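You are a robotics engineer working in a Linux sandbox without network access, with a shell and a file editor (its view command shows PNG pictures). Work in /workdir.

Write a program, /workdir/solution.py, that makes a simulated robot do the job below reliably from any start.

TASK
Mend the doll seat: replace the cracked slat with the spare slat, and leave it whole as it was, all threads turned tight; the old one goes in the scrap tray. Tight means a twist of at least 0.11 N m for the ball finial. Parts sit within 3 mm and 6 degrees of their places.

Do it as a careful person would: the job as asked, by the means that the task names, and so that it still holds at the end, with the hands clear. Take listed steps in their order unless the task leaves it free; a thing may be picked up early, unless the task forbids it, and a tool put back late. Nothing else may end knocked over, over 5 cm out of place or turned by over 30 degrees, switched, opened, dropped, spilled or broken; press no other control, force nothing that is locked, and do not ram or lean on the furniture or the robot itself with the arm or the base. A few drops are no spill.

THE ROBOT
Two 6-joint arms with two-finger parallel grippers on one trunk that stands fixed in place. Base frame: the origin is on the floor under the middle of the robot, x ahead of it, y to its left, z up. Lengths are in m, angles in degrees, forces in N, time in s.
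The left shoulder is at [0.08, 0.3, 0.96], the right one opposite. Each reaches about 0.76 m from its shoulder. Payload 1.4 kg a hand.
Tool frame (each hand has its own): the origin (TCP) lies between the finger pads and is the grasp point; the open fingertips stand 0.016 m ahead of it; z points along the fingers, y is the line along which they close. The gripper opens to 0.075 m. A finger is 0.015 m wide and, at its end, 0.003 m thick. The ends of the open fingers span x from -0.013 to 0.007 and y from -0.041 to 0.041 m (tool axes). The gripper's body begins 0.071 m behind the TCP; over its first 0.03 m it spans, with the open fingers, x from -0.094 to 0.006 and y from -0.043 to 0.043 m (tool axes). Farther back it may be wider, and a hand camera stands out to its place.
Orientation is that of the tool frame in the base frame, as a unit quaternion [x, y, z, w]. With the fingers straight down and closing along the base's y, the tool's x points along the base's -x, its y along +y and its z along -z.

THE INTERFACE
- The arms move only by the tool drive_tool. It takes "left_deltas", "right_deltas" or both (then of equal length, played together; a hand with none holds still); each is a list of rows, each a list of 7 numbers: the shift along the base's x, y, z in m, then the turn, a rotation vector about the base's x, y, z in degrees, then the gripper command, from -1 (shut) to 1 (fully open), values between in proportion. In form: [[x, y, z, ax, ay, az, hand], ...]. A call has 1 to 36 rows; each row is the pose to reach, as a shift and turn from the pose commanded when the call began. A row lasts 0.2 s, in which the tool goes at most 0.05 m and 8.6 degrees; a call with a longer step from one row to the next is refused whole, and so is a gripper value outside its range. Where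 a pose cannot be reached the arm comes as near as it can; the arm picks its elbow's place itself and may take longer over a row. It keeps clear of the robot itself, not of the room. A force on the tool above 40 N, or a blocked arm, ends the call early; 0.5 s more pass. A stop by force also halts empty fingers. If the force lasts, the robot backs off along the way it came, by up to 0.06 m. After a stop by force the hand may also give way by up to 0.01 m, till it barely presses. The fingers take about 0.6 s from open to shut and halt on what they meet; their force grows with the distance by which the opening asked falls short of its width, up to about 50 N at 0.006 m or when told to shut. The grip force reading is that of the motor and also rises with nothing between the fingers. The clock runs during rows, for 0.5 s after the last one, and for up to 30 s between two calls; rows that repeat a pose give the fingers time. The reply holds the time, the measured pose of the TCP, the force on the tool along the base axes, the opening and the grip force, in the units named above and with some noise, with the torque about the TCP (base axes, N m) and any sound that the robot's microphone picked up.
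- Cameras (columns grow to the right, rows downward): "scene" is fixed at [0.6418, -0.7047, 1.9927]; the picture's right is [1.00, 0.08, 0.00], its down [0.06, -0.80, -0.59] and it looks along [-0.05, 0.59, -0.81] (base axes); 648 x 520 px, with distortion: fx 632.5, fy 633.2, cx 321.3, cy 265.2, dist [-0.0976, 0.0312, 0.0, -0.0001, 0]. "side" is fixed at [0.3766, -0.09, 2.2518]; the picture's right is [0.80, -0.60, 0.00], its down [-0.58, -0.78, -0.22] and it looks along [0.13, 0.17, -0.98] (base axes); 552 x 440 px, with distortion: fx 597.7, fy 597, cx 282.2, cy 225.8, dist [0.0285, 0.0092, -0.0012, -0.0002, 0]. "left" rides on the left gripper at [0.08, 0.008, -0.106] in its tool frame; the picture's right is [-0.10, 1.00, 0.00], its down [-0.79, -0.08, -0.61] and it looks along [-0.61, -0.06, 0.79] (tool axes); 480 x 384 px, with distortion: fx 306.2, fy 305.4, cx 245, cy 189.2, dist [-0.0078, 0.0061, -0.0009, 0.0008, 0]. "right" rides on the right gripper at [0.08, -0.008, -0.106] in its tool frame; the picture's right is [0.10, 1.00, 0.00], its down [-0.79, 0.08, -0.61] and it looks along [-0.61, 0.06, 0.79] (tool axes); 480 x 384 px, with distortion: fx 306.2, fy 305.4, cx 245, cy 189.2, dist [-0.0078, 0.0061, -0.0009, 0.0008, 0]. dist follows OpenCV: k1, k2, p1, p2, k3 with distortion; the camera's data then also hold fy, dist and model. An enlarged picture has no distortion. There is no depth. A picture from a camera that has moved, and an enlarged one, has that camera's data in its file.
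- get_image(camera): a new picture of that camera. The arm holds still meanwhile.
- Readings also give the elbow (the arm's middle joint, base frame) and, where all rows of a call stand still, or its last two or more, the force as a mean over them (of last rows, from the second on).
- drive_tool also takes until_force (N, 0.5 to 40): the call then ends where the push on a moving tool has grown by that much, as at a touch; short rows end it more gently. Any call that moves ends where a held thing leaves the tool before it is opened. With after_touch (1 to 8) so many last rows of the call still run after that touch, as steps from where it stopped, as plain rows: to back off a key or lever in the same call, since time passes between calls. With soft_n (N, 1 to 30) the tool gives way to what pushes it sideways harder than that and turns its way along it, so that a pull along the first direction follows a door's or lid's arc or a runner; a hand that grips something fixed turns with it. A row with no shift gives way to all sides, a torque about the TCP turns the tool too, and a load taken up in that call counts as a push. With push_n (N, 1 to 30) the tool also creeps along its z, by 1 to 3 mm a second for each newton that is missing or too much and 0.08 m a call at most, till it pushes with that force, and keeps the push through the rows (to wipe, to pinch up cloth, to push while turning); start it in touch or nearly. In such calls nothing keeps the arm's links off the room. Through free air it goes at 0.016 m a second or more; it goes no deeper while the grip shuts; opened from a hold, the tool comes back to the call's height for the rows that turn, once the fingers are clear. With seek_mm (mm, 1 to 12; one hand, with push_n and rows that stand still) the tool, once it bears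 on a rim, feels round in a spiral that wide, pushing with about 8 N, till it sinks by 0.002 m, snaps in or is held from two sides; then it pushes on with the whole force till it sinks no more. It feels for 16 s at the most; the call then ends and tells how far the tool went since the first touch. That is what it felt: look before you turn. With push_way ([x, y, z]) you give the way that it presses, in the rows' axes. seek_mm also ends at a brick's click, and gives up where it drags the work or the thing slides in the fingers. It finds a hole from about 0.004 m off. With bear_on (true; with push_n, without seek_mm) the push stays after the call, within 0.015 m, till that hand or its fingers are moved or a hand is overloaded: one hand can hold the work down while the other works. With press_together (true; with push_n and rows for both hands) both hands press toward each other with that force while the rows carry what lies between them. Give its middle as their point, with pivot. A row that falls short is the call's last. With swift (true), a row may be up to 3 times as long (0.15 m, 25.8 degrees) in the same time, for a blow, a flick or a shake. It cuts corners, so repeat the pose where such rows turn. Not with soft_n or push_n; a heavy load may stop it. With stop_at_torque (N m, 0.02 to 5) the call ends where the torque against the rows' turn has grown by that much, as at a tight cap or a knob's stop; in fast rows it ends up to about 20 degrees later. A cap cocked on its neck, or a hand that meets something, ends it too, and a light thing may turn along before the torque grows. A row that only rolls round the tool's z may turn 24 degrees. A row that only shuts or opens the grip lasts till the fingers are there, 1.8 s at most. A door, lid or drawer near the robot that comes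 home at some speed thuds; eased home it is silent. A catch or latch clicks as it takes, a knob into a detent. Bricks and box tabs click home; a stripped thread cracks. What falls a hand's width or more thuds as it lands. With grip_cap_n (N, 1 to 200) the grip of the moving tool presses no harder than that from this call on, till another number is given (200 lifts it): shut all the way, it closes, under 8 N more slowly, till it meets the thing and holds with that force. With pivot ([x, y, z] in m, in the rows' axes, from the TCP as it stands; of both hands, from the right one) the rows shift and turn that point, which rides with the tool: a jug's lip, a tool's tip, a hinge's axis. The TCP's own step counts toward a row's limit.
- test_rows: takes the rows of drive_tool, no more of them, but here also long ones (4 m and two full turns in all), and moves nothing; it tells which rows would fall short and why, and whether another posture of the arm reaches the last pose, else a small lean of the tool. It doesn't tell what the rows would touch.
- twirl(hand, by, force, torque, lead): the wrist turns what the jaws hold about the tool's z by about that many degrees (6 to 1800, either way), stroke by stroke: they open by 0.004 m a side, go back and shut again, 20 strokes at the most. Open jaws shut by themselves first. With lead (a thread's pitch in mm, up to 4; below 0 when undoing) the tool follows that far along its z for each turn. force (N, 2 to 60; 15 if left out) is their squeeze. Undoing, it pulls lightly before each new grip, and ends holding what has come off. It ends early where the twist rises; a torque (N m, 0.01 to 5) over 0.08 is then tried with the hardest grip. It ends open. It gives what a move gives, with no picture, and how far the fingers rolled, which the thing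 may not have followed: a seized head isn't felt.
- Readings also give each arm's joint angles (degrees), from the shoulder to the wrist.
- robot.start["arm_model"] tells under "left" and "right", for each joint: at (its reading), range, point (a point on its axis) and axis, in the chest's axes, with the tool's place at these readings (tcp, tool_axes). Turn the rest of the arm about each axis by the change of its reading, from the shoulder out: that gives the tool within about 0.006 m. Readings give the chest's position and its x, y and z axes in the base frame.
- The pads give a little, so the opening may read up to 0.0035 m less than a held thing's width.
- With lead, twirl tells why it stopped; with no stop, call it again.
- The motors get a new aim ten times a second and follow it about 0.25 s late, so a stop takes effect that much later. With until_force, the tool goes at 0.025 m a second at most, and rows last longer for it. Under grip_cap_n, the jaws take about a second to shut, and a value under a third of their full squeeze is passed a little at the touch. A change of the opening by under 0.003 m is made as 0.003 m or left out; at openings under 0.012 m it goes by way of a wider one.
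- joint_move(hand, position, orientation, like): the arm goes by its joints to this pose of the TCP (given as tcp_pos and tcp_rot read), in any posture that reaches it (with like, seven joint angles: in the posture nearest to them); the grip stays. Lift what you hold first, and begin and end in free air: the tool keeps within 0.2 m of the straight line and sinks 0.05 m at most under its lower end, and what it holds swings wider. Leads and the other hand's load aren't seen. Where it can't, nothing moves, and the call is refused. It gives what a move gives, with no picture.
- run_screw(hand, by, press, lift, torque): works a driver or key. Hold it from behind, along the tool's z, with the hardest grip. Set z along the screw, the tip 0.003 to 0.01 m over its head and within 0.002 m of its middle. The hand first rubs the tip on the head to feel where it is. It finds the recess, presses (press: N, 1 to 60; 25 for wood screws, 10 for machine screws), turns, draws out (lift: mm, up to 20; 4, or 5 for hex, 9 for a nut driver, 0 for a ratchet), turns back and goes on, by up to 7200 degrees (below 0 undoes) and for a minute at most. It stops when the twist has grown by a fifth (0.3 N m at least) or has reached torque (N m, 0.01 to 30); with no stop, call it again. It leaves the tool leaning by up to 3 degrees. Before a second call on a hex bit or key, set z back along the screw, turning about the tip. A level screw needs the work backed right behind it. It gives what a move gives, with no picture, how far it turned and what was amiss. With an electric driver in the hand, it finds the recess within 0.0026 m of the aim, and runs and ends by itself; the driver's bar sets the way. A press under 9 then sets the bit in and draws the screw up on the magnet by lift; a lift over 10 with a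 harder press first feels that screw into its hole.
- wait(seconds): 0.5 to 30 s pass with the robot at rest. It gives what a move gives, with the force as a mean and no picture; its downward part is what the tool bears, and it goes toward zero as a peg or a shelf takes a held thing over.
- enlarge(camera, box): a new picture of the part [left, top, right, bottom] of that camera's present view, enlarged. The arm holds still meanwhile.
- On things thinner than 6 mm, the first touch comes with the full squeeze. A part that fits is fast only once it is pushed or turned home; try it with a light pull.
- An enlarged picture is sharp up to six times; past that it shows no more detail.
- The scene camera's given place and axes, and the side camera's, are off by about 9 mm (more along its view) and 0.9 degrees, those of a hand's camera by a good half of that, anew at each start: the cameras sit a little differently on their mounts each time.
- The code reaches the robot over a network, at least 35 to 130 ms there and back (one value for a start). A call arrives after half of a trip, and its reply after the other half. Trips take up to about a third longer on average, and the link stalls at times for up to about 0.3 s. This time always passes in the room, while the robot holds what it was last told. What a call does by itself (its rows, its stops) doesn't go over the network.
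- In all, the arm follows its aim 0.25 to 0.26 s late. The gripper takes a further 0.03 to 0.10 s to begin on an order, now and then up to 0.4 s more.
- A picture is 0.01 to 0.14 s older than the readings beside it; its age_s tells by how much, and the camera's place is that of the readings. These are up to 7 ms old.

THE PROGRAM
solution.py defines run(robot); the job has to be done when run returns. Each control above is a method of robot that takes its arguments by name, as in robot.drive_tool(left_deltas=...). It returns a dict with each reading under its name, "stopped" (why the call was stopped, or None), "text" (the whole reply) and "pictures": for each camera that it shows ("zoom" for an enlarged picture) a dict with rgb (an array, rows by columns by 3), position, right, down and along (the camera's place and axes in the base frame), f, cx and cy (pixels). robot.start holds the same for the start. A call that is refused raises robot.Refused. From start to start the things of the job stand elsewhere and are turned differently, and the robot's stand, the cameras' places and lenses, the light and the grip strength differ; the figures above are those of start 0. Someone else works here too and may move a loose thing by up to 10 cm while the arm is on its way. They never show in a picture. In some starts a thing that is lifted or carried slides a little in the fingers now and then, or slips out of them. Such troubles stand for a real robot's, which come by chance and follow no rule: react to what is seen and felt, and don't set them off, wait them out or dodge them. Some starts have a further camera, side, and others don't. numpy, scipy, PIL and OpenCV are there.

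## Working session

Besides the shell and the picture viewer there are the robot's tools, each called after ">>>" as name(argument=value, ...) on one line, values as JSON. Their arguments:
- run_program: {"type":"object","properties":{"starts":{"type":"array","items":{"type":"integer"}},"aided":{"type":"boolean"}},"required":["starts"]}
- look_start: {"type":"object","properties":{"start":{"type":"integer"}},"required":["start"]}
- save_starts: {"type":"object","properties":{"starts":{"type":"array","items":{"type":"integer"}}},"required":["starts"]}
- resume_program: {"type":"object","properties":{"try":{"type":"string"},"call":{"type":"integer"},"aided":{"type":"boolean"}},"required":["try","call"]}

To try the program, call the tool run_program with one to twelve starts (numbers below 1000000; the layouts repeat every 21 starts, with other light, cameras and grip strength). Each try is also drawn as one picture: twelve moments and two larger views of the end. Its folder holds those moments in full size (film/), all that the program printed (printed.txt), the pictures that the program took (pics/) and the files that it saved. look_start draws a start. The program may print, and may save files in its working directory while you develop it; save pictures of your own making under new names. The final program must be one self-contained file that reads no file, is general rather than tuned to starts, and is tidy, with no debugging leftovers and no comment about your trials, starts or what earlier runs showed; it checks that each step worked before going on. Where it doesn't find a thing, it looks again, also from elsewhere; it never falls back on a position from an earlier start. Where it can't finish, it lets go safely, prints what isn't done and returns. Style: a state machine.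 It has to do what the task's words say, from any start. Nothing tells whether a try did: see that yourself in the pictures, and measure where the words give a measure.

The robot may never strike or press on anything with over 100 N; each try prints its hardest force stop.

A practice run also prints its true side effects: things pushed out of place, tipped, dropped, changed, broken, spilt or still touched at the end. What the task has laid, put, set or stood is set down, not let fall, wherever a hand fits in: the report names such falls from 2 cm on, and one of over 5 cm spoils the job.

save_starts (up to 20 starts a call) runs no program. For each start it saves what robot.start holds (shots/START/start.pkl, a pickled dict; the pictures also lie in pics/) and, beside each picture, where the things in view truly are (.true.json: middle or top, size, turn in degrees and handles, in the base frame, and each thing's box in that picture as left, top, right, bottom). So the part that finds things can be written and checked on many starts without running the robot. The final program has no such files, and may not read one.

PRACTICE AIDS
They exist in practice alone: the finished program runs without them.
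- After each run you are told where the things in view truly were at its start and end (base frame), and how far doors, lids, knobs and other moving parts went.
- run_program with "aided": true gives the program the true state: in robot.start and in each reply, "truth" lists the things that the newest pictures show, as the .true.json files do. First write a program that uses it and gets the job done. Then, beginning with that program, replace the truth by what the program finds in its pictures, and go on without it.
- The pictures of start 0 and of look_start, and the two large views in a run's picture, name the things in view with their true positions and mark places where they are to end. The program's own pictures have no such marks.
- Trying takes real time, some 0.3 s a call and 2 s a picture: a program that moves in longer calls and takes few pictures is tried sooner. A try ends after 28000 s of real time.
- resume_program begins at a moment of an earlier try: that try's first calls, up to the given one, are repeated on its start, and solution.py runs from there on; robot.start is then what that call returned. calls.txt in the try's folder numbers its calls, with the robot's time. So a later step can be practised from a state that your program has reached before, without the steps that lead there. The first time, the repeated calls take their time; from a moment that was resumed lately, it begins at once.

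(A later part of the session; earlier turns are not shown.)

```bash
cd /workdir/dev; sed -n 420,790p p6_work.py
```

```text
            return self.swing(part, to_go) @ stand.world @ raised(local, drop)

        self.travel(lambda: self.tool_for(part, stand.world @ raised(local, 0.03)), stand)
        self.measure(part)
        arm.move(self.tool_for(part, poised()), speed=0.03)
        self.look()
        self.align(part, poised, tolerance, part.kind.reach, rise=12 * MM)
        arm.touch_down()
        self.look()
        note("down", mmdeg(gap(stand.world @ local, part.world))); tr(arm.link, part.name[-4:])  # dev
        if part.world[2, 3] - place[2, 3] > 0.022:
            raise Trouble(f"something is in the way of the {part.name}")
        arm.believe(raised(arm.tool, place[2, 3] - part.world[2, 3]), arm.joints())
        arm.body.place(arm.tool)
        self.let_go(part, self.scene.put_aside)

    def let_go(self, part, settle):
        """Open, rise off the part and see that it stays."""
        arm = self.arm
        arm.set_opening(arm.opening + MARGIN + 1.5 * MM)
        settle(part)
        self.focus = part.landmark
        arm.move(self.leaned(raised(arm.tool, 0.03)), speed=0.06)
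        if not part.unsure:
            self.look()

    def lower_and_open(self, part):
        """Put the part down beside the stand, or in the tray, by touch alone."""
        arm, scene = self.arm, self.scene
        spot = carry(scene.stand.world, [0, 0.2, 0]) if arm.side == "left" else scene.tray.world[:3, 3]
        above = pose(spot, (turn(z=azimuth(arm, spot) + 180 - heading(arm.tool)) @ arm.tool)[:3, :3])
        self.fly(above)
        arm.move(self.leaned(above, TABLE + 0.045), speed=0.05)
        arm.touch_down(0.08)
        arm.set_opening(arm.opening + MARGIN)
        scene.lose(part)

    def lay_in_tray(self, slat):
        """Set the slat in the hand down in the tray, whichever way up it is held."""
        arm, scene, tray = self.arm, self.scene, self.scene.tray
        rests = np.eye(4), UPSIDE_DOWN, slat.kind.lying, slat.kind.lying @ turn(z=180)
        rest = max(rests, key=lambda frame: tilt(frame @ slat.grip))

        def tool(place, height):
            return self.leaned(self.tool_for(slat, tray.world @ place), TABLE + height)

        def room(place):
            try:
                space = scene.clearance(tool(place, 0.016), slat.width(slat.grip) + MARGIN, [(slat, slat.grip)])
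                in_view = arm.sees(tool(place, 0.05), tray.world[:3, 3])
            except Trouble:
                return -1.0
            return min(space, 0.012) + 0.008 * in_view - 0.1 * np.linalg.norm(place[:2, 3])

        out = turn(z=azimuth(arm, tray.world[:3, 3]) - heading(tray.world))
        spots = product((0, 0.02), (-0.015, 0, 0.015), (-105, -90, -75, -30, 0, 30, 75, 90, 105, 150, 180, 210))
        place = max((out @ shift(-back, side) @ turn(z=yaw) @ rest for back, side, yaw in spots), key=room)
        note("tray place", mmdeg(gap(rest, place)), room(place))  # dev
        self.travel(lambda: tool(place, 0.05), tray)
        self.measure(slat)
        arm.move(tool(place, 0.012), speed=0.04)
        arm.touch_down()
        self.look()
        tr(arm.link, "crack")  # dev
        x, y, z = carry(inverse(tray.world) @ slat.world, [0, 0, 0.017])
        if abs(x) > 0.06 or abs(y) > 0.05 or z > 0.04:
            raise Trouble(f"the {slat.name} is not down in the tray")
        arm.set_opening(arm.opening + MARGIN + 4 * MM)
        slat.hang(SCRAPPED, None, None)
        arm.move(arm.tool @ shift(z=-0.015), self.leaned(raised(arm.tool @ shift(z=-0.03), 0.05)), speed=0.05)

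    def take_over(self, part, grip):
        """Grip the part that the other hand holds out."""
        arm, self.focus = self.arm, part
        arm.set_opening(part.width(grip) + 2 * MARGIN)
        self.fly(part.world @ grip @ shift(z=-0.08))
        self.look(blur=24.0)
        for distance in (0.04, 0.0):
            arm.move(part.world @ grip @ shift(z=-distance), speed=0.05)
            self.look()
        self.align(arm.body, lambda: part.world @ grip, 3 * MM, rise=2.5 * MM)
        self.clasp(part, grip)
        self.look()
        self.hold(part)
        across = part.local[:3, 1] * np.sign(part.local[1, 1])
        between_pads = pose(matrix=rotation(np.cross(across, [0, 1, 0]))) @ part.local
        part.place(shift(y=-between_pads[1, 3]) @ between_pads, arm.body, GRIPPED)

    def withdraw(self):
        """Open the empty hand a little more, back it off whatever it is near and take it to its rest."""
        arm = self.arm
        arm.set_opening(arm.opening + MARGIN * (1.0 if tilt(arm.tool) > 130 else 1.8))
        arm.move(self.leaned(arm.tool @ shift(z=-0.06)), speed=0.06)
        self.rest()

    def slide_seat(self, place):
        """Take the seat by its top rail and slide it to this place."""
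        arm, scene, rail = self.arm, self.scene, self.scene.rail
        frames = [rail.world, place @ rail.home]
        grips = [grip for grip in SEAT_GRIPS if self.suits(rail, grip, frames[:1])]
        if not grips:
            raise Trouble("the seat is out of reach")
        self.close_on(rail, max(grips, key=lambda grip: min(EASY, self.reach(grip, frames))))
        riding = inverse(arm.tool) @ scene.seat.world
        arm.move(raised(place @ inverse(riding), 1 * MM), speed=0.02)
        arm.relax()
        now = arm.tool @ riding
        scene.seat.place(on_table(*now[:2, 3], heading(now)), sigma=scene.seat.sigma)
        self.let_go(rail, scene.put_home)
        tr(arm.link, "frame")  # dev

    # ---- looking the seat over

    def face_seat(self, choice):
        """Look at the seat's back from one of the sides that the arm reaches; gives the fit with an enlargement."""
        arm, seat = self.arm, self.scene.seat
        middle = shift(*carry(seat.world, [0, 0, 0.118]))
        tools = [middle @ fingers_down(heading(seat.world) + side + askew, 25) @ shift(0.017, 0, -0.15)
                 for askew in (0, -20, 20, -35, 35) for side in (-90, 90)]
        tools = [tool for tool in tools if arm.room(tool) > 8] or tools
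        self.focus = seat
        self.fly(tools[choice % len(tools)])
        self.look(blur=16.0)
        return self.look((seat, (0, 0, 0.118), 2.5))

    # ---- putting parts into the seat

    def enter(self, part, home):
        """Start the bar in the hand into its grooves or on to its studs."""
        arm, scene, kind = self.arm, self.scene, part.kind
        away = turn(z=180 * (part.grip[0, 0] > 0))
        clear = STUD_TOP - kind.entry + 0.007

        def over(height, cocked=np.eye(4)):
            frame = raised(home, kind.entry + height - home[2, 3])
            return scene.seat.world @ frame @ away @ cocked @ inverse(away)

        def ends(in_hand=None):
            """How high over the entry the part's two ends are, or would be if it lay like this in the hand."""
            frame = part.world if in_hand is None else arm.body.world @ in_hand
            return carry(inverse(over(0)) @ frame, [(-kind.reach, 0, 0), (kind.reach, 0, 0)])[:, 2]

        def poised(x, y):
            return self.swing(part, ends().min()) @ over(0.003, shift(x * MM, y * MM) @ kind.lead)

        self.travel(lambda: self.tool_for(part, over(clear + 0.007)), scene.seat)
        self.measure(part)
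        for offset in kind.offsets:
            self.align(part, lambda: over(clear), 1.5 * MM, kind.reach, rise=3 * MM)
            arm.move(self.tool_for(part, over(0.004, kind.lead)), speed=0.02)
            self.look(*self.details(part))
            self.align(part, partial(poised, *offset), 0.3 * MM, kind.reach, self.details(part))
            push, untouched = np.zeros(6), part.local
            if kind is SLATS:
                arm.sink(ends().min() + 4.5 * MM)
                self.measure(part)
                note("half", mmdeg(gap(over(0), part.world)), ends() * 1e3); tr(arm.link, part.name[-4:], "frame")  # dev
                push = self.wrist_step(part, np.r_[(part.world @ away)[:3, 0] * 5 * MM, 0, 0, 0])
            arm.sink(ends().max() + 7 * MM, push)
            self.measure(part)
            note("sunk", offset, mmdeg(gap(np.eye(4), inverse(over(0) @ away) @ part.world @ away)), ends() * 1e3); tr(arm.link, part.name[-4:], "frame")  # dev
            note("rigid", ends(untouched) * 1e3)  # dev
            if ends().max() < -3.5 * MM and ends(untouched).mean() < -4 * MM:
                return
            arm.move(raised(arm.tool, 0.008), speed=0.02)
            arm.move(self.tool_for(part, over(clear)), speed=0.02)
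            self.measure(part)
        raise Trouble(f"the {part.name} does not go in")

    def perch(self, finial, home):
        """Set the finial on its stud: each time that it lands on the stud's tip, see how far off it is and hop over."""
        arm, scene, landings, sights = self.arm, self.scene, [], []
        away = turn(z=heading(finial.grip) + 180)

        def over(height):
            return scene.seat.world @ raised(home, STUD_TOP + height - home[2, 3]) @ away

        def poised():
            return self.swing(finial, 0.007) @ over(0.008) @ shift(0, 2 * MM) @ inverse(away)

        self.travel(lambda: self.tool_for(finial, raised(poised(), 0.008)), scene.seat)
        self.measure(finial)
        self.align(finial, poised, 1.2 * MM, rise=2.5 * MM)
        for _ in range(7):
            arm.touch_down()
            self.measure(finial)
            eye, foot = carry(inverse(over(0)), [carry(arm.body.world, arm.mount[:3, 3]), finial.world[:3, 3]])
            slant = (foot - eye)[:2] / (eye - foot)[2]
            landings.append(arm.joints())
            sights.append(foot[:2] + slant * foot[2])
            levels = np.array([carry(arm.forward(angles)[0], finial.local[:3, 3])[2] for angles in landings])
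            depths = np.maximum(np.percentile(levels, 80) - levels, 0)
            spots = sights + depths[:, None] * slant
            aim = likely_stud(spots, depths, slant[0])
            note("PECK", foot * 1e3, "spot", spots[-1] * 1e3, "cot %.2f drop %.2f" % (slant[0], 1e3 * depths[-1]), "next", aim * 1e3); tr(arm.link, "finial", "frame")  # dev
            stays = len(sights) > 2 and np.ptp(sights[-3:], axis=0).max() < 0.5 * MM
            caught = stays and (len(sights) > 4 or sights[-1][0] < -2 * MM * slant[0])
            if abs(foot[1]) < 1.2 * MM and (caught or depths[-1] > 1.8 * MM):
                return
            arm.nudge(np.eye(6)[1] * 4.5 * MM / arm.jacobian(finial.world[:3, 3])[2, 1])
            arm.nudge(self.wrist_step(finial, np.r_[over(0)[:3, :2] @ (aim - spots[-1]), 0, 0, 0]))
        raise Trouble(f"the {finial.name} does not go on its stud")

    def slide_home(self, part, home):
        """Lower the entered part to its place and let go of it."""
        arm, scene = self.arm, self.scene
        stalls = 0
        while (height := scene.on_seat(part)[2, 3]) > home[2, 3] + 7 * MM:
            step = min(0.03, height - home[2, 3] - 2 * MM)
            self.glide(part, home, height - step, stalls > 0)
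            self.look(blur=10.0)
            note("home", mmdeg(gap(home, scene.on_seat(part)))); tr(arm.link, part.name[-4:], "frame")  # dev
            if height - scene.on_seat(part)[2, 3] < step / 4:
                stalls += 1
                if stalls > 2:
                    raise Trouble(f"the {part.name} sticks on its way down")
                arm.move(raised(arm.tool, 0.005), speed=0.02)
                self.measure(part)
        arm.touch_down()
        self.look()
        note("home", mmdeg(gap(home, scene.on_seat(part)))); tr(arm.link, part.name[-4:], "frame")  # dev
        if scene.on_seat(part)[2, 3] - home[2, 3] > 8 * MM:
            raise Trouble(f"the {part.name} sticks short of its place")
        self.let_go(part, scene.put_home)

    # ---- threads

    def sweep(self, finial):
        """The pitch of the hand that gives the longest stroke round this finial, with the stroke's two headings."""
        arm, seat, best = self.arm, self.scene.seat.world, None
        frames = [shift(*raised(seat @ finial.home, rise)[:3, 3]) for rise in (0, 0.018)]
        middle = azimuth(arm, frames[0][:3, 3])
        for pitch in (0, 10, 20, 30, 36):
            half = 0
            while half < 85 and all(arm.ease(frame @ ball_grip(middle + side * (half + 5), pitch), 45) > 5
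                                    for frame in frames for side in (-1, 0, 1)):
                half += 5
            if best is None or half > best[0] + 5:
                best = half, pitch
            if half >= 80:
                break
        return best[1], middle - best[0], middle + best[0]

    def surround(self, finial, sense):
        """Bring the open fingers about the ball, ready for a stroke in this sense; gives the stroke's angle."""
        arm, scene = self.arm, self.scene
        pitch, *ends = self.sweep(finial)
        if ends[1] - ends[0] < 30:
            raise Trouble(f"the {finial.name} is out of reach")
        yaw = ends[0] if sense > 0 else ends[1]

        def round_ball(angle):
            return shift(*finial.world[:3, 3]) @ ball_grip(angle, pitch)

        if np.linalg.norm(arm.tool[:3, 3] - carry(finial.world, BALL)) > 0.02:
            arm.set_opening(0.04)
            self.travel(lambda: raised(round_ball(yaw), 0.03), scene.seat)
        else:
            arm.set_opening(0.037)
            out = azimuth(arm, finial.world[:3, 3])
            now = out + wrap(heading(arm.tool) + 180 - out)
            arm.move(*map(round_ball, np.linspace(now, yaw, int(abs(now - yaw) / 7.4) + 2)[1:]))
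            self.look()
        self.align(arm.body, lambda: round_ball(yaw), 2.0 * MM, rise=3.0 * MM)
        note("height", round(finial.local[2, 3] * 1e3, 2), round(finial.undone * 1e3, 2), pitch, round(ends[1] - ends[0])); tr(arm.link, "finial", "frame")  # dev
        return sense * (ends[1] - ends[0])

    def stroke(self, finial, angle, force):
        """Grip the finial for a turn, which also draws the seat back if it has wandered."""
        self.clasp(finial, np.eye(4), force)
        pull = (carry(self.scene.work_place, finial.home[:3, 3]) - finial.world[:3, 3]) * [1, 1, 0]
        most = (6 if 1 * MM < finial.undone < THREAD - 1.5 * MM else 3) * MM * (finial.undone > 0.3 * MM)
        length = np.clip(np.linalg.norm(pull) - 2.5 * MM, 0, most)
        return Stroke(self.arm, carry(finial.world, BALL), angle, pull * length / (np.linalg.norm(pull) + 1e-9))

    def steadying(self, finial):
        """The push on a finial that keeps the seat from turning along: down, and inward so that all legs bear."""
        inward = (carry(self.scene.seat.world, SEAT_MIDDLE) - finial.world[:3, 3]) * [1, 1, 0]
        return PRESS * (DOWN + 0.15 * inward / np.linalg.norm(inward))

    def turned(self, finial, angle):
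        """Book a turn of the finial along its thread."""
        finial.undone += PITCH * angle / 360
        lowest = finial.home[2, 3]
        self.scene.put_home(finial, np.clip(finial.local[2, 3] + PITCH * angle / 360, lowest, lowest + THREAD))

    def unscrew(self, finial):
        """Turn the finial off its stud; ends with it in the hand."""
        for _ in range(100):
            angle = self.surround(finial, 1)
            still_on = 360 * (THREAD - 0.22 * MM - finial.undone) / PITCH
            if 15 < still_on < angle < still_on + 100:
                angle = still_on
            stroke = self.stroke(finial, angle, HARD if finial.tight else GENTLE)
            if finial.tight:
                stroke.advance(0.5, self.steadying(finial))
                stroke.advance(20, self.steadying(finial))
                finial.tight = False
            stroke.advance(angle, 2 * DOWN, ease=True)
            self.turned(finial, stroke.done)
            if finial.undone > THREAD - 0.5 * MM and self.comes_off(finial):
                return self.clasp(finial, finial.grip)
            finial.tight = finial.undone > THREAD + 0.2 * MM
            if finial.undone > 1.7 * THREAD:
                break
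        finial.undone = THREAD / 2
        raise Trouble(f"the {finial.name} does not come off")

    def comes_off(self, finial):
        """Whether the gripped finial is off its thread; if it may be, a small lift shows whether the seat stays."""
        arm, scene, lowest = self.arm, self.scene, finial.home[2, 3]
        self.look()
        before, begin = finial.local[2, 3], arm.tool
        for _ in range(2):
            self.measure(finial)
        seen = scene.on_seat(finial)[2, 3] - lowest
        aside = (finial.world[:3, 3] - carry(scene.seat.world, finial.home[:3, 3])) @ (arm.tool @ arm.mount)[:3, 0]
        note("seen", round(finial.undone * 1e3, 2), mmdeg(gap(finial.home, scene.on_seat(finial)))[:3], round(aside * 1e3, 1)); tr(arm.link, "finial", "frame")  # dev
        if finial.undone > THREAD - 0.18 * MM or seen > THREAD + 2.2 * MM or abs(aside) > 1.6 * MM:
            arm.move(raised(arm.tool, 0.008), speed=0.02)
            height = scene.apart(finial, self.look(*self.details(finial), blur=12.0))[2, 3] - lowest
            note("lift", round(height * 1e3, 1)); tr(arm.link, "finial", "frame")  # dev
            if height > min(seen + 3 * MM, THREAD + 5 * MM):
                return True
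            arm.move(begin, speed=0.02)
        scene.put_home(finial, before)
        return False

    def start_thread(self, finial):
        """Give the entered finial its first turn before the fingers leave it."""
        self.scene.put_home(finial, finial.home[2, 3] + THREAD)
        finial.undone = THREAD
        _, *ends = self.sweep(finial)
        stroke = self.stroke(finial, ends[0] - ends[1], GENTLE)
        stroke.advance(ends[1] - ends[0], 4 * DOWN, ease=True)
        self.turned(finial, stroke.done)
        if self.comes_off(finial):
            raise Trouble(f"the {finial.name} has not caught on its thread")

    def screw(self, finial):
        """Turn the finial down its stud till it is tight, and leave it."""
        while finial.undone > 1.0 * MM:
            angle = max(self.surround(finial, -1), -360 * (finial.undone - 0.9 * MM) / PITCH)
            stroke = self.stroke(finial, angle, GENTLE)
            stroke.advance(angle, 4 * DOWN, ease=True)
            self.turned(finial, stroke.done)
        angles, idle = self.idle_twist(finial)
        while not finial.tight:
            if finial.undone < -4 * MM:
                raise Trouble(f"the {finial.name} does not get tight")
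            stroke, felt = self.stroke(finial, self.surround(finial, -1), HARD), [0.0]
            while not stroke.finished and not finial.tight:
                twist = stroke.advance(np.clip((TIGHT - felt[-1]) / THREAD_RATE * 0.7, 2.5, 12), self.steadying(finial))
                felt.append(twist - np.interp(-stroke.done, angles, idle))
                finial.tight = min(felt[-2:]) > 0.85 * TIGHT and felt[-1] > TIGHT
            note("felt", round(stroke.done), np.array(felt[1:]))  # dev
            self.arm.relax()
            self.turned(finial, stroke.done)
        self.let_go(finial, self.scene.put_home)
        tr(self.arm.link, "finial", "frame")  # dev

    def idle_twist(self, finial):
        """What the wrist's own friction reads along a stroke with open fingers, by angle."""
        angle = self.surround(finial, -1)
        stroke, readings = Stroke(self.arm, carry(finial.world, BALL), angle, np.zeros(3)), []
        while not stroke.finished:
            twist = stroke.advance(12, np.zeros(3))
            readings.append((-stroke.done, twist))
        note("idle", np.array(readings)[:, 1])  # dev
        return np.transpose(readings)
```

```bash
cd /workdir/dev; sed -n 1,330p p5_scene.py
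```

```text
# ---------------------------------------------------------------- the things on the table

PITCH, THREAD = 1.0 * MM, 6.1 * MM
BALL, BALL_RADIUS = np.array([0, 0, 0.0191]), 0.0119
STAND_TOP, RIDGE_TOP, PLATE_TOP, POST_TOP, STUD_TOP = 0.009, 0.021, 0.064, 0.166, 0.189
TABLE_END = -0.2    # along the slat stand, from its middle
SEAT_TOP = TABLE + 0.211
SEAT_MIDDLE = np.array([0, -0.059, 0])
UPSIDE_DOWN = shift(z=0.034) @ turn(x=180)

SEATED, PARKED, HELD, SCRAPPED = "seated", "parked", "held", "scrapped"
STANDING, LYING = spread(2, 2, 0.2, 0.5, 0.2, 2), spread(2, 2, 2, 2, 2, 2)
GRIPPED, SLIDING = spread(1, 0.5, 1, 1, 1.5, 1), spread(2, 0.5, 2, 1, 3, 1)


def top_grips(*choices):
    """Grips on a bar's faces from either end, each given by mm back from the middle, mm up from the foot, and pitch."""
    return [turn(z=sense) @ shift(-back * MM, 0, up * MM) @ fingers_down(0, pitch)
            for back, up, pitch in choices for sense in (0, 180)]


def under_grips(*choices):
    """The like from below, for the hand that takes a bar over from the other."""
    return [turn(x=180) @ grip for grip in top_grips(*[(-ahead, -up, pitch) for ahead, up, pitch in choices])]


def edge_grips(middle, thickness):
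    """Grips across the edges of a bar that lies on its face; those with its foot to their right come first."""
    tips = shift(0, thickness / 2 - 4.5 * MM, middle) @ turn(x=90)
    return [turn(z=sense) @ tips @ fingers_down(yaw, pitch) @ shift(z=-0.0165)
            for yaw in (0, 180) for pitch in (0, 15, 30) for sense in (0, 180)]


def ball_grip(yaw, pitch, depth=0.009):
    """A grip on a finial with the fingertips this far past the middle of its ball."""
    return shift(*BALL) @ fingers_down(yaw, pitch) @ shift(0.001, 0, depth - 0.016)


def about_ball(middle, rest):
    """The pose of a finial that is turned like this frame and has the middle of its ball at this point."""
    return pose(middle, rest[:3, :3]) @ shift(*-BALL)


def directions(step):
    """Frames whose z axes point all ways, about this many degrees apart."""
    return [turn(z=yaw) @ turn(y=lean) for lean in range(0, 181, step)
            for yaw in np.linspace(0, 360, int(360 / step * np.sin(lean * DEG)) + 1, endpoint=False)]


@dataclass(eq=False)
class Kind:
    """What the parts of one sort have in common."""

    shape: list
    width: float            # between the pads, held by its faces
    girth: float            # the same, held by its edges
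    lying: np.ndarray       # its pose on a surface when it has fallen over
    entry: float            # the height on the seat at which it engages
    reach: float            # from its middle to where it engages
    offsets: list = ()      # in mm, away from the camera and to its left: where to try in turn
    lead: np.ndarray = None     # how it is cocked on its way in
    grips: list = ()
    under: list = ()
    edges: list = ()


SLATS = Kind(back_slat(), width=0.008, girth=0.0208, lying=shift(z=0.004) @ turn(x=90) @ shift(z=-0.017),
             entry=POST_TOP, reach=0.062,
             offsets=[(0, 0), (0, 0), (0, 0.5), (0, -0.5), (0, 0), (0, 0.9), (0, -0.9)],
             lead=shift(-1 * MM, 0, 3 * MM) @ turn(y=2.6),
             grips=top_grips((22, 29, 15), (16, 31, 20), (22, 32.5, 15), (16, 33, 20), (12, 33, 30), (20, 32, 0)),
             under=under_grips((35, 10, 20), (45, 10, 0), (-35, 10, 20)), edges=edge_grips(0.019, 0.008))
RAILS = Kind(top_rail(), width=0.022, girth=0.033, lying=shift(z=0.011) @ turn(x=90) @ shift(z=-0.0165),
             entry=STUD_TOP, reach=0.072,
             offsets=[(0, 0), (-1, 0), (1, 0), (0, 0.8), (0, -0.8), (0, 0), (-2, 0), (2, 0)], lead=np.eye(4),
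             grips=top_grips((35, 19.5, 10), (35, 19.5, 20), (30, 19.5, 30)),
             under=under_grips((40, 0, 10), (50, 0, 0), (-40, 0, 20)), edges=edge_grips(0.0165, 0.022))
FINIALS = Kind(ball_finial(), width=0.0238, girth=0.031, lying=shift(z=BALL_RADIUS) @ turn(y=77) @ shift(*-BALL),
               entry=STUD_TOP, reach=0.0)
END_GRIPS = top_grips((0, 32, 0), (-20, 32, 0), (-40, 32, 0), (-40, 33, -6), (-46, 32, -3), (-40, 33, -12),
                      (-45, 33, -24), (-45, 33, -36))
SEAT_GRIPS = top_grips((2, 20, 10), (2, 20, 20), (2, 20, 0))


def upright(frame):
    return tilt(frame) < 30


def by_edges(grip):
    return abs(grip[2, 1]) > 0.7


class Missing(Trouble):
    """A thing is not where it was."""

    def __init__(self, thing, where="to be seen"):
        super().__init__(f"the {thing.name} is not {where}")
        self.thing = thing


class Thing(Body):
    """Something that stands on the table."""

    def __init__(self, name, shape, local, sigma=None):
        super().__init__(local, shape, sigma=sigma)
        self.name, self.status, self.known = name, PARKED, False
        self.last_seen, self.stray = np.zeros(2), np.inf

    def may_be_at(self, points):
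        """Whether the thing, while it is lost, can have got to these points."""
        return np.linalg.norm(points[..., :2] - self.last_seen, axis=-1) < self.stray


class Part(Thing):
    """A piece that comes off the seat."""

    def __init__(self, name, kind, home):
        super().__init__(name, kind.shape, home)
        self.kind, self.home = kind, home
        self.undone, self.tight = 0.0, True
        self.unsure = False     # whether it takes a close look to tell how it lies

    @property
    def homes(self):
        """Its place in the seat, one and the other way round."""
        return self.home, self.home @ turn(z=180)

    @property
    def at_home(self):
        return self.status == SEATED and abs(self.local[2, 3] - self.home[2, 3]) < 3 * MM

    @property
    def landmark(self):
        """What has to show in a picture for the part's place to be sure."""
        return self.parent if self.status == SEATED else self

    @property
    def grip(self):
        """The tool's pose on the part while it is held."""
        return inverse(self.local)

    def width(self, grip):
        return self.kind.girth if by_edges(grip) else self.kind.width

    def course(self, home):
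        """The two ends of its way in or out, given the lower one."""
        return [home, raised(home, STUD_TOP - self.home[2, 3])]

    def hang(self, status, parent, sigma):
        """Leave the part where it is, but let it go with another body from now on."""
        self.status, self.known = status, True
        self.place(self.world if parent is None else inverse(parent.world) @ self.world, parent, sigma)


class Scene:
    """Where everything is, kept up to date from the hands' cameras."""

    def __init__(self, arms):
        self.arms = arms
        self.seat = Thing("seat", FRAME, on_table(0, 0), spread(3, 3, 0.1, 0.1, 0.1, 2))
        self.stand = Thing("slat stand", STAND, on_table(0, 0), spread(1, 1, 0.1, 0.1, 0.1, 0.5))
        self.tray = Thing("scrap tray", TRAY, on_table(0, 0), spread(3, 3, 0.1, 0.1, 0.1, 1.5))
        self.slats = [Part(f"{name} slat", SLATS, shift(z=PLATE_TOP + 0.034 * level))
                      for level, name in enumerate(("lowest", "middle", "top"))]
        self.rail = Part("top rail", RAILS, shift(z=POST_TOP))
        self.finials = [Part(f"{name} finial", FINIALS, shift(x, 0, 0.180))
                        for name, x in (("right", -0.072), ("left", 0.072))]
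        for part in (*self.slats, self.rail, *self.finials):
            self.put_home(part)
        self.spare = Part("spare slat", SLATS, self.slats[0].home)
        self.parts = [*self.slats, self.rail, *self.finials, self.spare]
        self.work_place = None
        self.leeway = 0.0       # how much of the generous room that is kept round the forearm may be given up

    @property
    def things(self):
        """Everything whose place is known, but for what has been scrapped."""
        return [thing for thing in (self.seat, self.stand, self.tray, *self.parts)
                if thing.known and getattr(thing.parent, "known", True) and thing.status != SCRAPPED]

    @property
    def lost(self):
        return [thing for thing in (self.stand, self.seat, self.tray, *self.parts) if not thing.known]

    def group(self, root):
        return [root] + [part for part in self.parts if part.parent is root]

    def held(self, arm):
        return [part for part in self.parts if part.parent is arm.body]

    def on_seat(self, part):
        return inverse(self.seat.world) @ part.world

    def engaged(self, part):
        """Whether the part is in its grooves or on its studs."""
        frame = self.on_seat(part)
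        inline = np.linalg.norm(frame[:2, 3] - part.home[:2, 3]) < 0.02 and upright(frame)
        return inline and -5 * MM < frame[2, 3] - part.home[2, 3] and frame[2, 3] < STUD_TOP + 3 * MM

    def put_home(self, part, height=None):
        """Note that the part is in the seat: in its place, or at this height over it."""
        part.status, part.known = SEATED, True
        local = part.home if height is None else raised(part.home, height - part.home[2, 3])
        rise = 2.0 if part.kind is FINIALS else 0.5
        part.place(local, self.seat, spread(0.3, 0.3, rise, 0.3, 0.3, 0.3))

    def on_stand(self, frame):
        x, y = carry(inverse(self.stand.world), frame[:3, 3])[:2]
        return abs(x) < 0.11 and abs(y) < 0.14

    def put_aside(self, part):
        """Note that the part stands or lies where it is."""
        frame, on_stand = part.world, self.on_stand(part.world)
        level = on_table(*frame[:2, 3], heading(frame)) @ shift(z=STAND_TOP * on_stand)
        stands = upright(frame) and abs(frame[2, 3] - level[2, 3]) < 0.012
        if stands:
            part.place(level)
        part.hang(PARKED, self.stand if on_stand else None, STANDING if stands else LYING)
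        part.unsure = part.kind is FINIALS and not stands

    def lose(self, thing):
        """Note that the thing has to be looked for: near its last place, and farther afield each time."""
        if not thing.known:
            thing.stray += 0.07
            return
        for arm in self.arms:
            arm.body.place(arm.tool)
        if thing in self.parts:
            thing.hang(PARKED, None, LYING)
        thing.known, thing.last_seen, thing.stray = False, thing.world[:2, 3], 0.2

    def clearance(self, tool, opening, load=(), ignore=()):
        """The gap that the hand at this pose, with its (part, grip) load, leaves to everything else."""
        pieces = hand_bodies(tool, opening)
        lowest = min(carry(piece.world, solid.points)[:, 2].min() for piece in pieces for solid in piece.shape)
        skipped = [part for part, _ in load] + list(ignore)
        pieces += [Body(inverse(grip), part.shape, pieces[0]) for part, grip in load]
        others = [thing for thing in self.things if thing not in skipped] + [Body(self.stand.world, OFF_TABLE)]
        return min(0.04 if lowest > TABLE - 2 * MM else lowest - TABLE,
                   clearance(pieces, [Body(np.eye(4), TRUNK), *others]),
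                   clearance([Body(tool, FOREARM)], others) + self.leeway)

    # ---- keeping track

    @staticmethod
    def best_fit(trials, bodies, target, enough=2.0, rate=None, lead=0.0):
        """Run trials, each of which sets up and gives a fit, and keep the one that suits the target best.

        The first one starts with a lead over the others."""
        before, best = [(body, body.local) for body in bodies], None
        for trial in trials:
            for body, local in before:
                body.local = local
            fit = trial()
            found, expected = fit.support(*target)
            score = rate(found, expected) if rate else fit.score(target) + 0.3 * fit.score()
            if best is None or score > best[0]:
                best = score + lead * (best is None), fit, found, expected, [body.local for body in bodies]
            if found >= enough * expected and best[1] is fit:
                break
        for body, local in zip(bodies, best[4]):
            body.local = local
        return best[1:4]

    def look(self, arm, target, details=(), blur=8.0, loose=None):
        """Fit the hand and the things to a new picture, and to enlargements round (body, point, zoom) details.

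        A loose part is one that may have swivelled between the pads."""
        shot, things, hand = arm.shoot(), self.things, arm.body
        for other in self.arms:
            other.body.sigma = None
        edge_on = target.status == HELD     # a bar that is held out shows where it is, but hardly how it is turned
        hand.place(arm.tool, sigma=spread(5, 5, 5, 0.1, 0.1, 0.1) if edge_on else arm.uncertainty())
        for thing in things:
            if thing.status == PARKED:
                thing.expected = thing.local
        views, bodies = [shot.view(hand)], things + [hand]
        for other in self.arms:
            views[0].screens += [] if other is arm else hand_bodies(other.tool, other.opening)
        before = [body.local for body in bodies]

        def trial(x, y, width):
            hand.local = hand.expected @ shift(x, y)
            return Fit(views, things, width)

        def swivel(gripped, angle):
            loose.place(shift(z=0.008) @ turn(y=angle) @ shift(z=-0.008) @ gripped, hand, SLIDING)
            return Fit(views, things, 5.0)

        starts = [(0, 0, blur), (0, 0, 4.0), (0, 0, 24.0)]
        starts += [(0.012 * x, 0.012 * y, 10.0) for x, y in ((0, 1), (0, -1), (1, 0), (-1, 0))]
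        fit, found, expected = self.best_fit([partial(trial, *start) for start in starts], bodies,
                                             self.group(target), 0.75)
        if expected >= 12 and found < 0.45 * expected and fit.score(self.group(target)) < 5:
            show(fit, self, arm)  # dev
            for body, local in zip(bodies, before):
                body.local = local
            raise Missing(target)
        if loose:
            swivels = [partial(swivel, loose.local, angle) for angle in (0, 6, -6, 12, -12, 20, -20)]
            self.best_fit(swivels, bodies, [loose], lead=1.5)
            loose.expected = loose.local
        if details:
            boxes = [views[0].box(carry(body.world, point), zoom) for body, point, zoom in details]
            fit = Fit(views + [arm.shoot(box).view(hand) for box in boxes], things, 5.0)
        arm.believe(hand.world, shot.angles)
        if target is self.seat:
            self.recentre(arm, shot.angles)
        show(fit, self, arm)  # dev
        return fit

    def orient(self, finial, fit):
        """If the held finial does not suit these pictures, find which way it points."""
        found, expected = fit.support(finial)
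        if found >= 0.65 * expected:
            return
        hand, gripped = finial.parent, finial.local

        def trial(rest):
            finial.place(about_ball(carry(gripped, BALL), gripped @ rest), hand, spread(3, 3, 3, 10, 10, 1))
            return Fit(fit.views, [finial], 9.0)

        hand.sigma = None
        _, best, out_of = self.best_fit([partial(trial, rest) for rest in directions(30)], [finial], [finial])
        note("orient", found, expected, best, out_of, mmdeg(gap(gripped, finial.local)))  # dev
        finial.place(finial.local if best / out_of > found / expected + 0.15 else gripped, hand, GRIPPED)

    def recentre(self, arm, angles):
```

```bash
cd /workdir/dev; cat dims.py; cat t31.py; cat mk.sh; cat e26.py
```

```text
def seat_frame():
    """The seat without its loose parts. Origin: on the table between the posts; y points to the back."""
    solids = [block((-82, 82), (-131, 13), (52, 64), WOOD, 1.0)]
    for side in (-1, 1):
        solids += [block((side * 66, side * 80), (-10.9, 10.9), (62, 166), GREEN),
                   block((side * 58.1, side * 80), (-10.9, 10.9), (0, 54), GREEN),
                   turned([(3, 165), (3, 189)], STEEL, x=side * 72, sides=12)]
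        solids += [block((side * 58.1, side * 66), (lip * 4.6, lip * 10.9), (62, 166), GREEN) for lip in (-1, 1)]
    return solids


def top_rail():
    bar = [(i * x, k * y, z) for i, k, z in product((-1, 1), (-1, 1), (0, 14)) for x, y in ((84, 9), (82, 11))]
    crest = plate([(41.5 * x, 33 - 19 * x * x) for x in np.linspace(-1, 1, 13)], 4, GREEN)
    return [Solid(bar, GREEN), crest] + [turned([(3.6, 13.9), (3.6, 14.03)], HOLE, x=x) for x in (-72, 72)]


def back_slat():
    tabs = [block((side * 57.7, side * 65.5), (-4, 4), (0, 34), GREEN) for side in (-1, 1)]
    cuts = np.linspace(-1, 1, 7)
    return tabs + [plate([(57.7 * x, z) for x in ends for z in (8.7, 29.5 - 5.1 * x * x)], 4, GREEN)
                   for ends in zip(cuts, cuts[1:])]


def ball_finial():
    ball = [(11.95 * np.sin(a), 19.1 - 11.95 * np.cos(a)) for a in np.linspace(0.3, np.pi - 0.1, 12)]
    profiles = ball, [(7.9, 0), (7.9, 4.4), (6, 5.9)], [(6, 4.4), (6, 10)]
    return [turned(profile, IVORY) for profile in profiles] + [turned([(3.3, -0.03), (3.3, 0.1)], HOLE, sides=12)]


def slat_stand():
    ridges = [block((-72, 72), (slot + side * 4.6, slot + side * 12.5), (8, 21), WOOD)
              for slot in (-90, -30, 30, 90) for side in (-1, 1)]
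    return [block((-110, 110), (-140, 140), (0, 9), WOOD)] + ridges


def scrap_tray():
    solids = [block((-100, 100), (-75, 75), (0, 4), RED)]
    for side in (-1, 1):
        solids += [block((side * 97, side * 100), (-75, 75), (0, 35), RED),
                   block((-100, 100), (side * 72, side * 75), (0, 35), RED)]
    return solids


def finger(side):
    """One finger in tool axes, with its pad at y = 0."""
    sections = [(16.5, -6, 3.5), (-8, -25, 8), (-36, -49, 15.5), (-48, -68, 19), (-55, -95, 21), (-72, -95, 25)]
    rings = [[(x, side * y, z) for x in (back, 7) for y in (-0.3, thickness)] for z, back, thickness in sections]
    return [Solid(lower + upper, HAND) for lower, upper in zip(rings, rings[1:])]


FRAME, STAND, TRAY = seat_frame(), slat_stand(), scrap_tray()
FINGERS = {side: finger(side) for side in (-1, 1)}
PALM = [block((-94, 9), (-45, 45), (-110, -64), HAND)]
WRIST = [block((9, 70), (-20, 20), (-130, -112), HAND), block((70, 106), (-27, 27), (-136, -97), HAND),
         turned([(32, -110), (32, -135)], HAND, x=-44, sides=8), turned([(62, -135), (62, -215)], HAND, x=-44, sides=8)]
FOREARM = [turned([(85, -130), (85, -215)], HAND, x=-44, sides=12)]
UNDER_SEAT = [block((-80, 80), (-129, 11), (0, 58), WOOD)]
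TRUNK = [block((-100, 140), (-450, 450), (840, 920), HAND)]
OFF_TABLE = [block((-300, -170), (170, 600), (0, 500), UNKNOWN)]     # past the table's end, seen from the slat stand

import sys,pickle,time
exec(open('/tmp/sol_t31.py').read())
def note(*a): pass
def log(*a): pass
from ortho import things,get
class Fake:
    class Refused(Exception): pass
    def __init__(s,n): s.start=pickle.load(open(f'/workdir/shots/{n}/start.pkl','rb'))
def permits(arm,tools):
    sg=1 if arm.side=='left' else -1
    return all(arm.room(t)>2 and np.hypot(t[0,3]-.06,t[1,3]-.3*sg)>(.157 if sg*azimuth(arm,t[:3,3])<35 else .225) for t in tools)
Arm.permits=permits
def take(w,part,grip): w.arm.body.place(part.world@grip);w.hold(part)
def set_down(w,part,place): w.aloft(place@part.grip);part.place(place);w.scene.put_aside(part)
def fly(w,goal): w.aloft(goal);w.arm.body.place(goal)
def home(w,part,h=None): w.scene.put_home(part);part.tight=True
def unscrew(w,f): p,a,b=w.sweep(f);assert b-a>=30;take(w,f,ball_grip(b-heading(f.world),p))
def slide(w,place): w.scene.seat.place(place)
def tray(w,s): s.hang(SCRAPPED,None,None)
nop=lambda *a,**k:None
for k,f in dict(take=take,take_over=take,set_down=set_down,fly=fly,slide_home=home,start_thread=home,unscrew=unscrew,slide_seat=slide,lay_in_tray=tray,lift=nop,measure=nop,withdraw=nop,rest=nop,enter=nop,perch=nop,draw_out=nop,face_seat=nop,examine=lambda w,p:setattr(p,'unsure',False)).items(): setattr(Worker,k,f)
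def inspect(j): j.inspected=True
Job.inspect=inspect
def world(n,crack):
    j=Job(Fake(n));sc=j.scene;T=things(n)
    for b,k in((sc.seat,'top rail'),(sc.stand,'slat stand'),(sc.tray,'scrap')):
        t=get(T,k);b.place(on_table(*t.get('centre',t.get('top'))[:2],t['yaw']),None,b.sigma);b.known=True
    sc.spare.place(sc.stand.world@shift(0,-.03,.009));sc.spare.known=True;j.seat_place=sc.seat.world
    sc.finials.sort(key=lambda part: np.linalg.norm(part.world[:3, 3] - j.left.arm.chain.points[0]))
    j.cracked=sc.slats[crack];sc.spare.home=j.cracked.home;return j
def short(st): return st[0].__name__[:4]+''.join(':'+''.join(w[0] for w in a.name.split()) for a in st[1:])
def play(n,crack,rng=None,verbose=False):
    j=world(n,crack);sc=j.scene;seq=[];when=rng.integers(0,12) if rng else -1;k=0;what=None
    while (st:=j.next_step()) and len(seq)<70:
        if j.left.load:
            if k==when:
                p=j.left.load
                for _ in range(99):
                    c=sc.seat.world[:2,3]*(u:=rng.random())+(1-u)*carry(sc.stand.world,[0,.2,0])[:2]+rng.normal(0,.06,2)
                    F=on_table(*c,rng.uniform(0,360))@p.kind.lying
                    if clearance([Body(F,p.shape)],[t for t in sc.things if t is not p])>.003 and clearance([Body(F,p.shape)],[Body(sc.seat.world,[block((-82,82),(-131,13),(0,60),WOOD)])])>0: break
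                p.place(F);sc.put_aside(p);seq=['DROP'];what=p.name,c.round(2),round(np.hypot(c[0]-.06,c[1]-.3),2),round(1e3*clearance([p],[t for t in sc.things if t is not p],.1));k+=1;continue
            k+=1
        seq.append(short(st))
        try: st[0](*st[1:])
        except Trouble as e: return False,what,seq,e
    return st is None,what,seq,None
if __name__=='__main__':
  if sys.argv[1]=='plain':
    for n in range(21):
        t=time.time();ok,_,seq,e=play(n,0);print(n,ok,len(seq),e,round(time.time()-t),seq[-3:] if not ok else '',flush=True)
  else:
    for i in range(int(sys.argv[1]),int(sys.argv[2])):
        rng=np.random.default_rng(i);ok,what,seq,e=play(i%21,0,rng);print(i,ok,what,' '.join(seq[1:7]),e or '',flush=True)
#!/bin/bash
# ./mk.sh files... ; CP=run:start:call embeds a checkpoint
cd /workdir/dev; cat p1_geom.py p2_shapes.py dims.py p3_vision.py p4_arm.py p5_scene.py p6_work.py p7_job.py dbg.py xdev.py "$@" > ../solution.py
if [ -n "$CP" ]; then IFS=: read r s n <<<"$CP"; echo "CP_N=$n;CP='$(base64 -w0 ../runs/${r}_start$s/cp_$n.pkl)'" >> ../solution.py; else echo "CP=None" >> ../solution.py; fi
python3 -m py_compile ../solution.py
def run(robot): drive(robot)
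```

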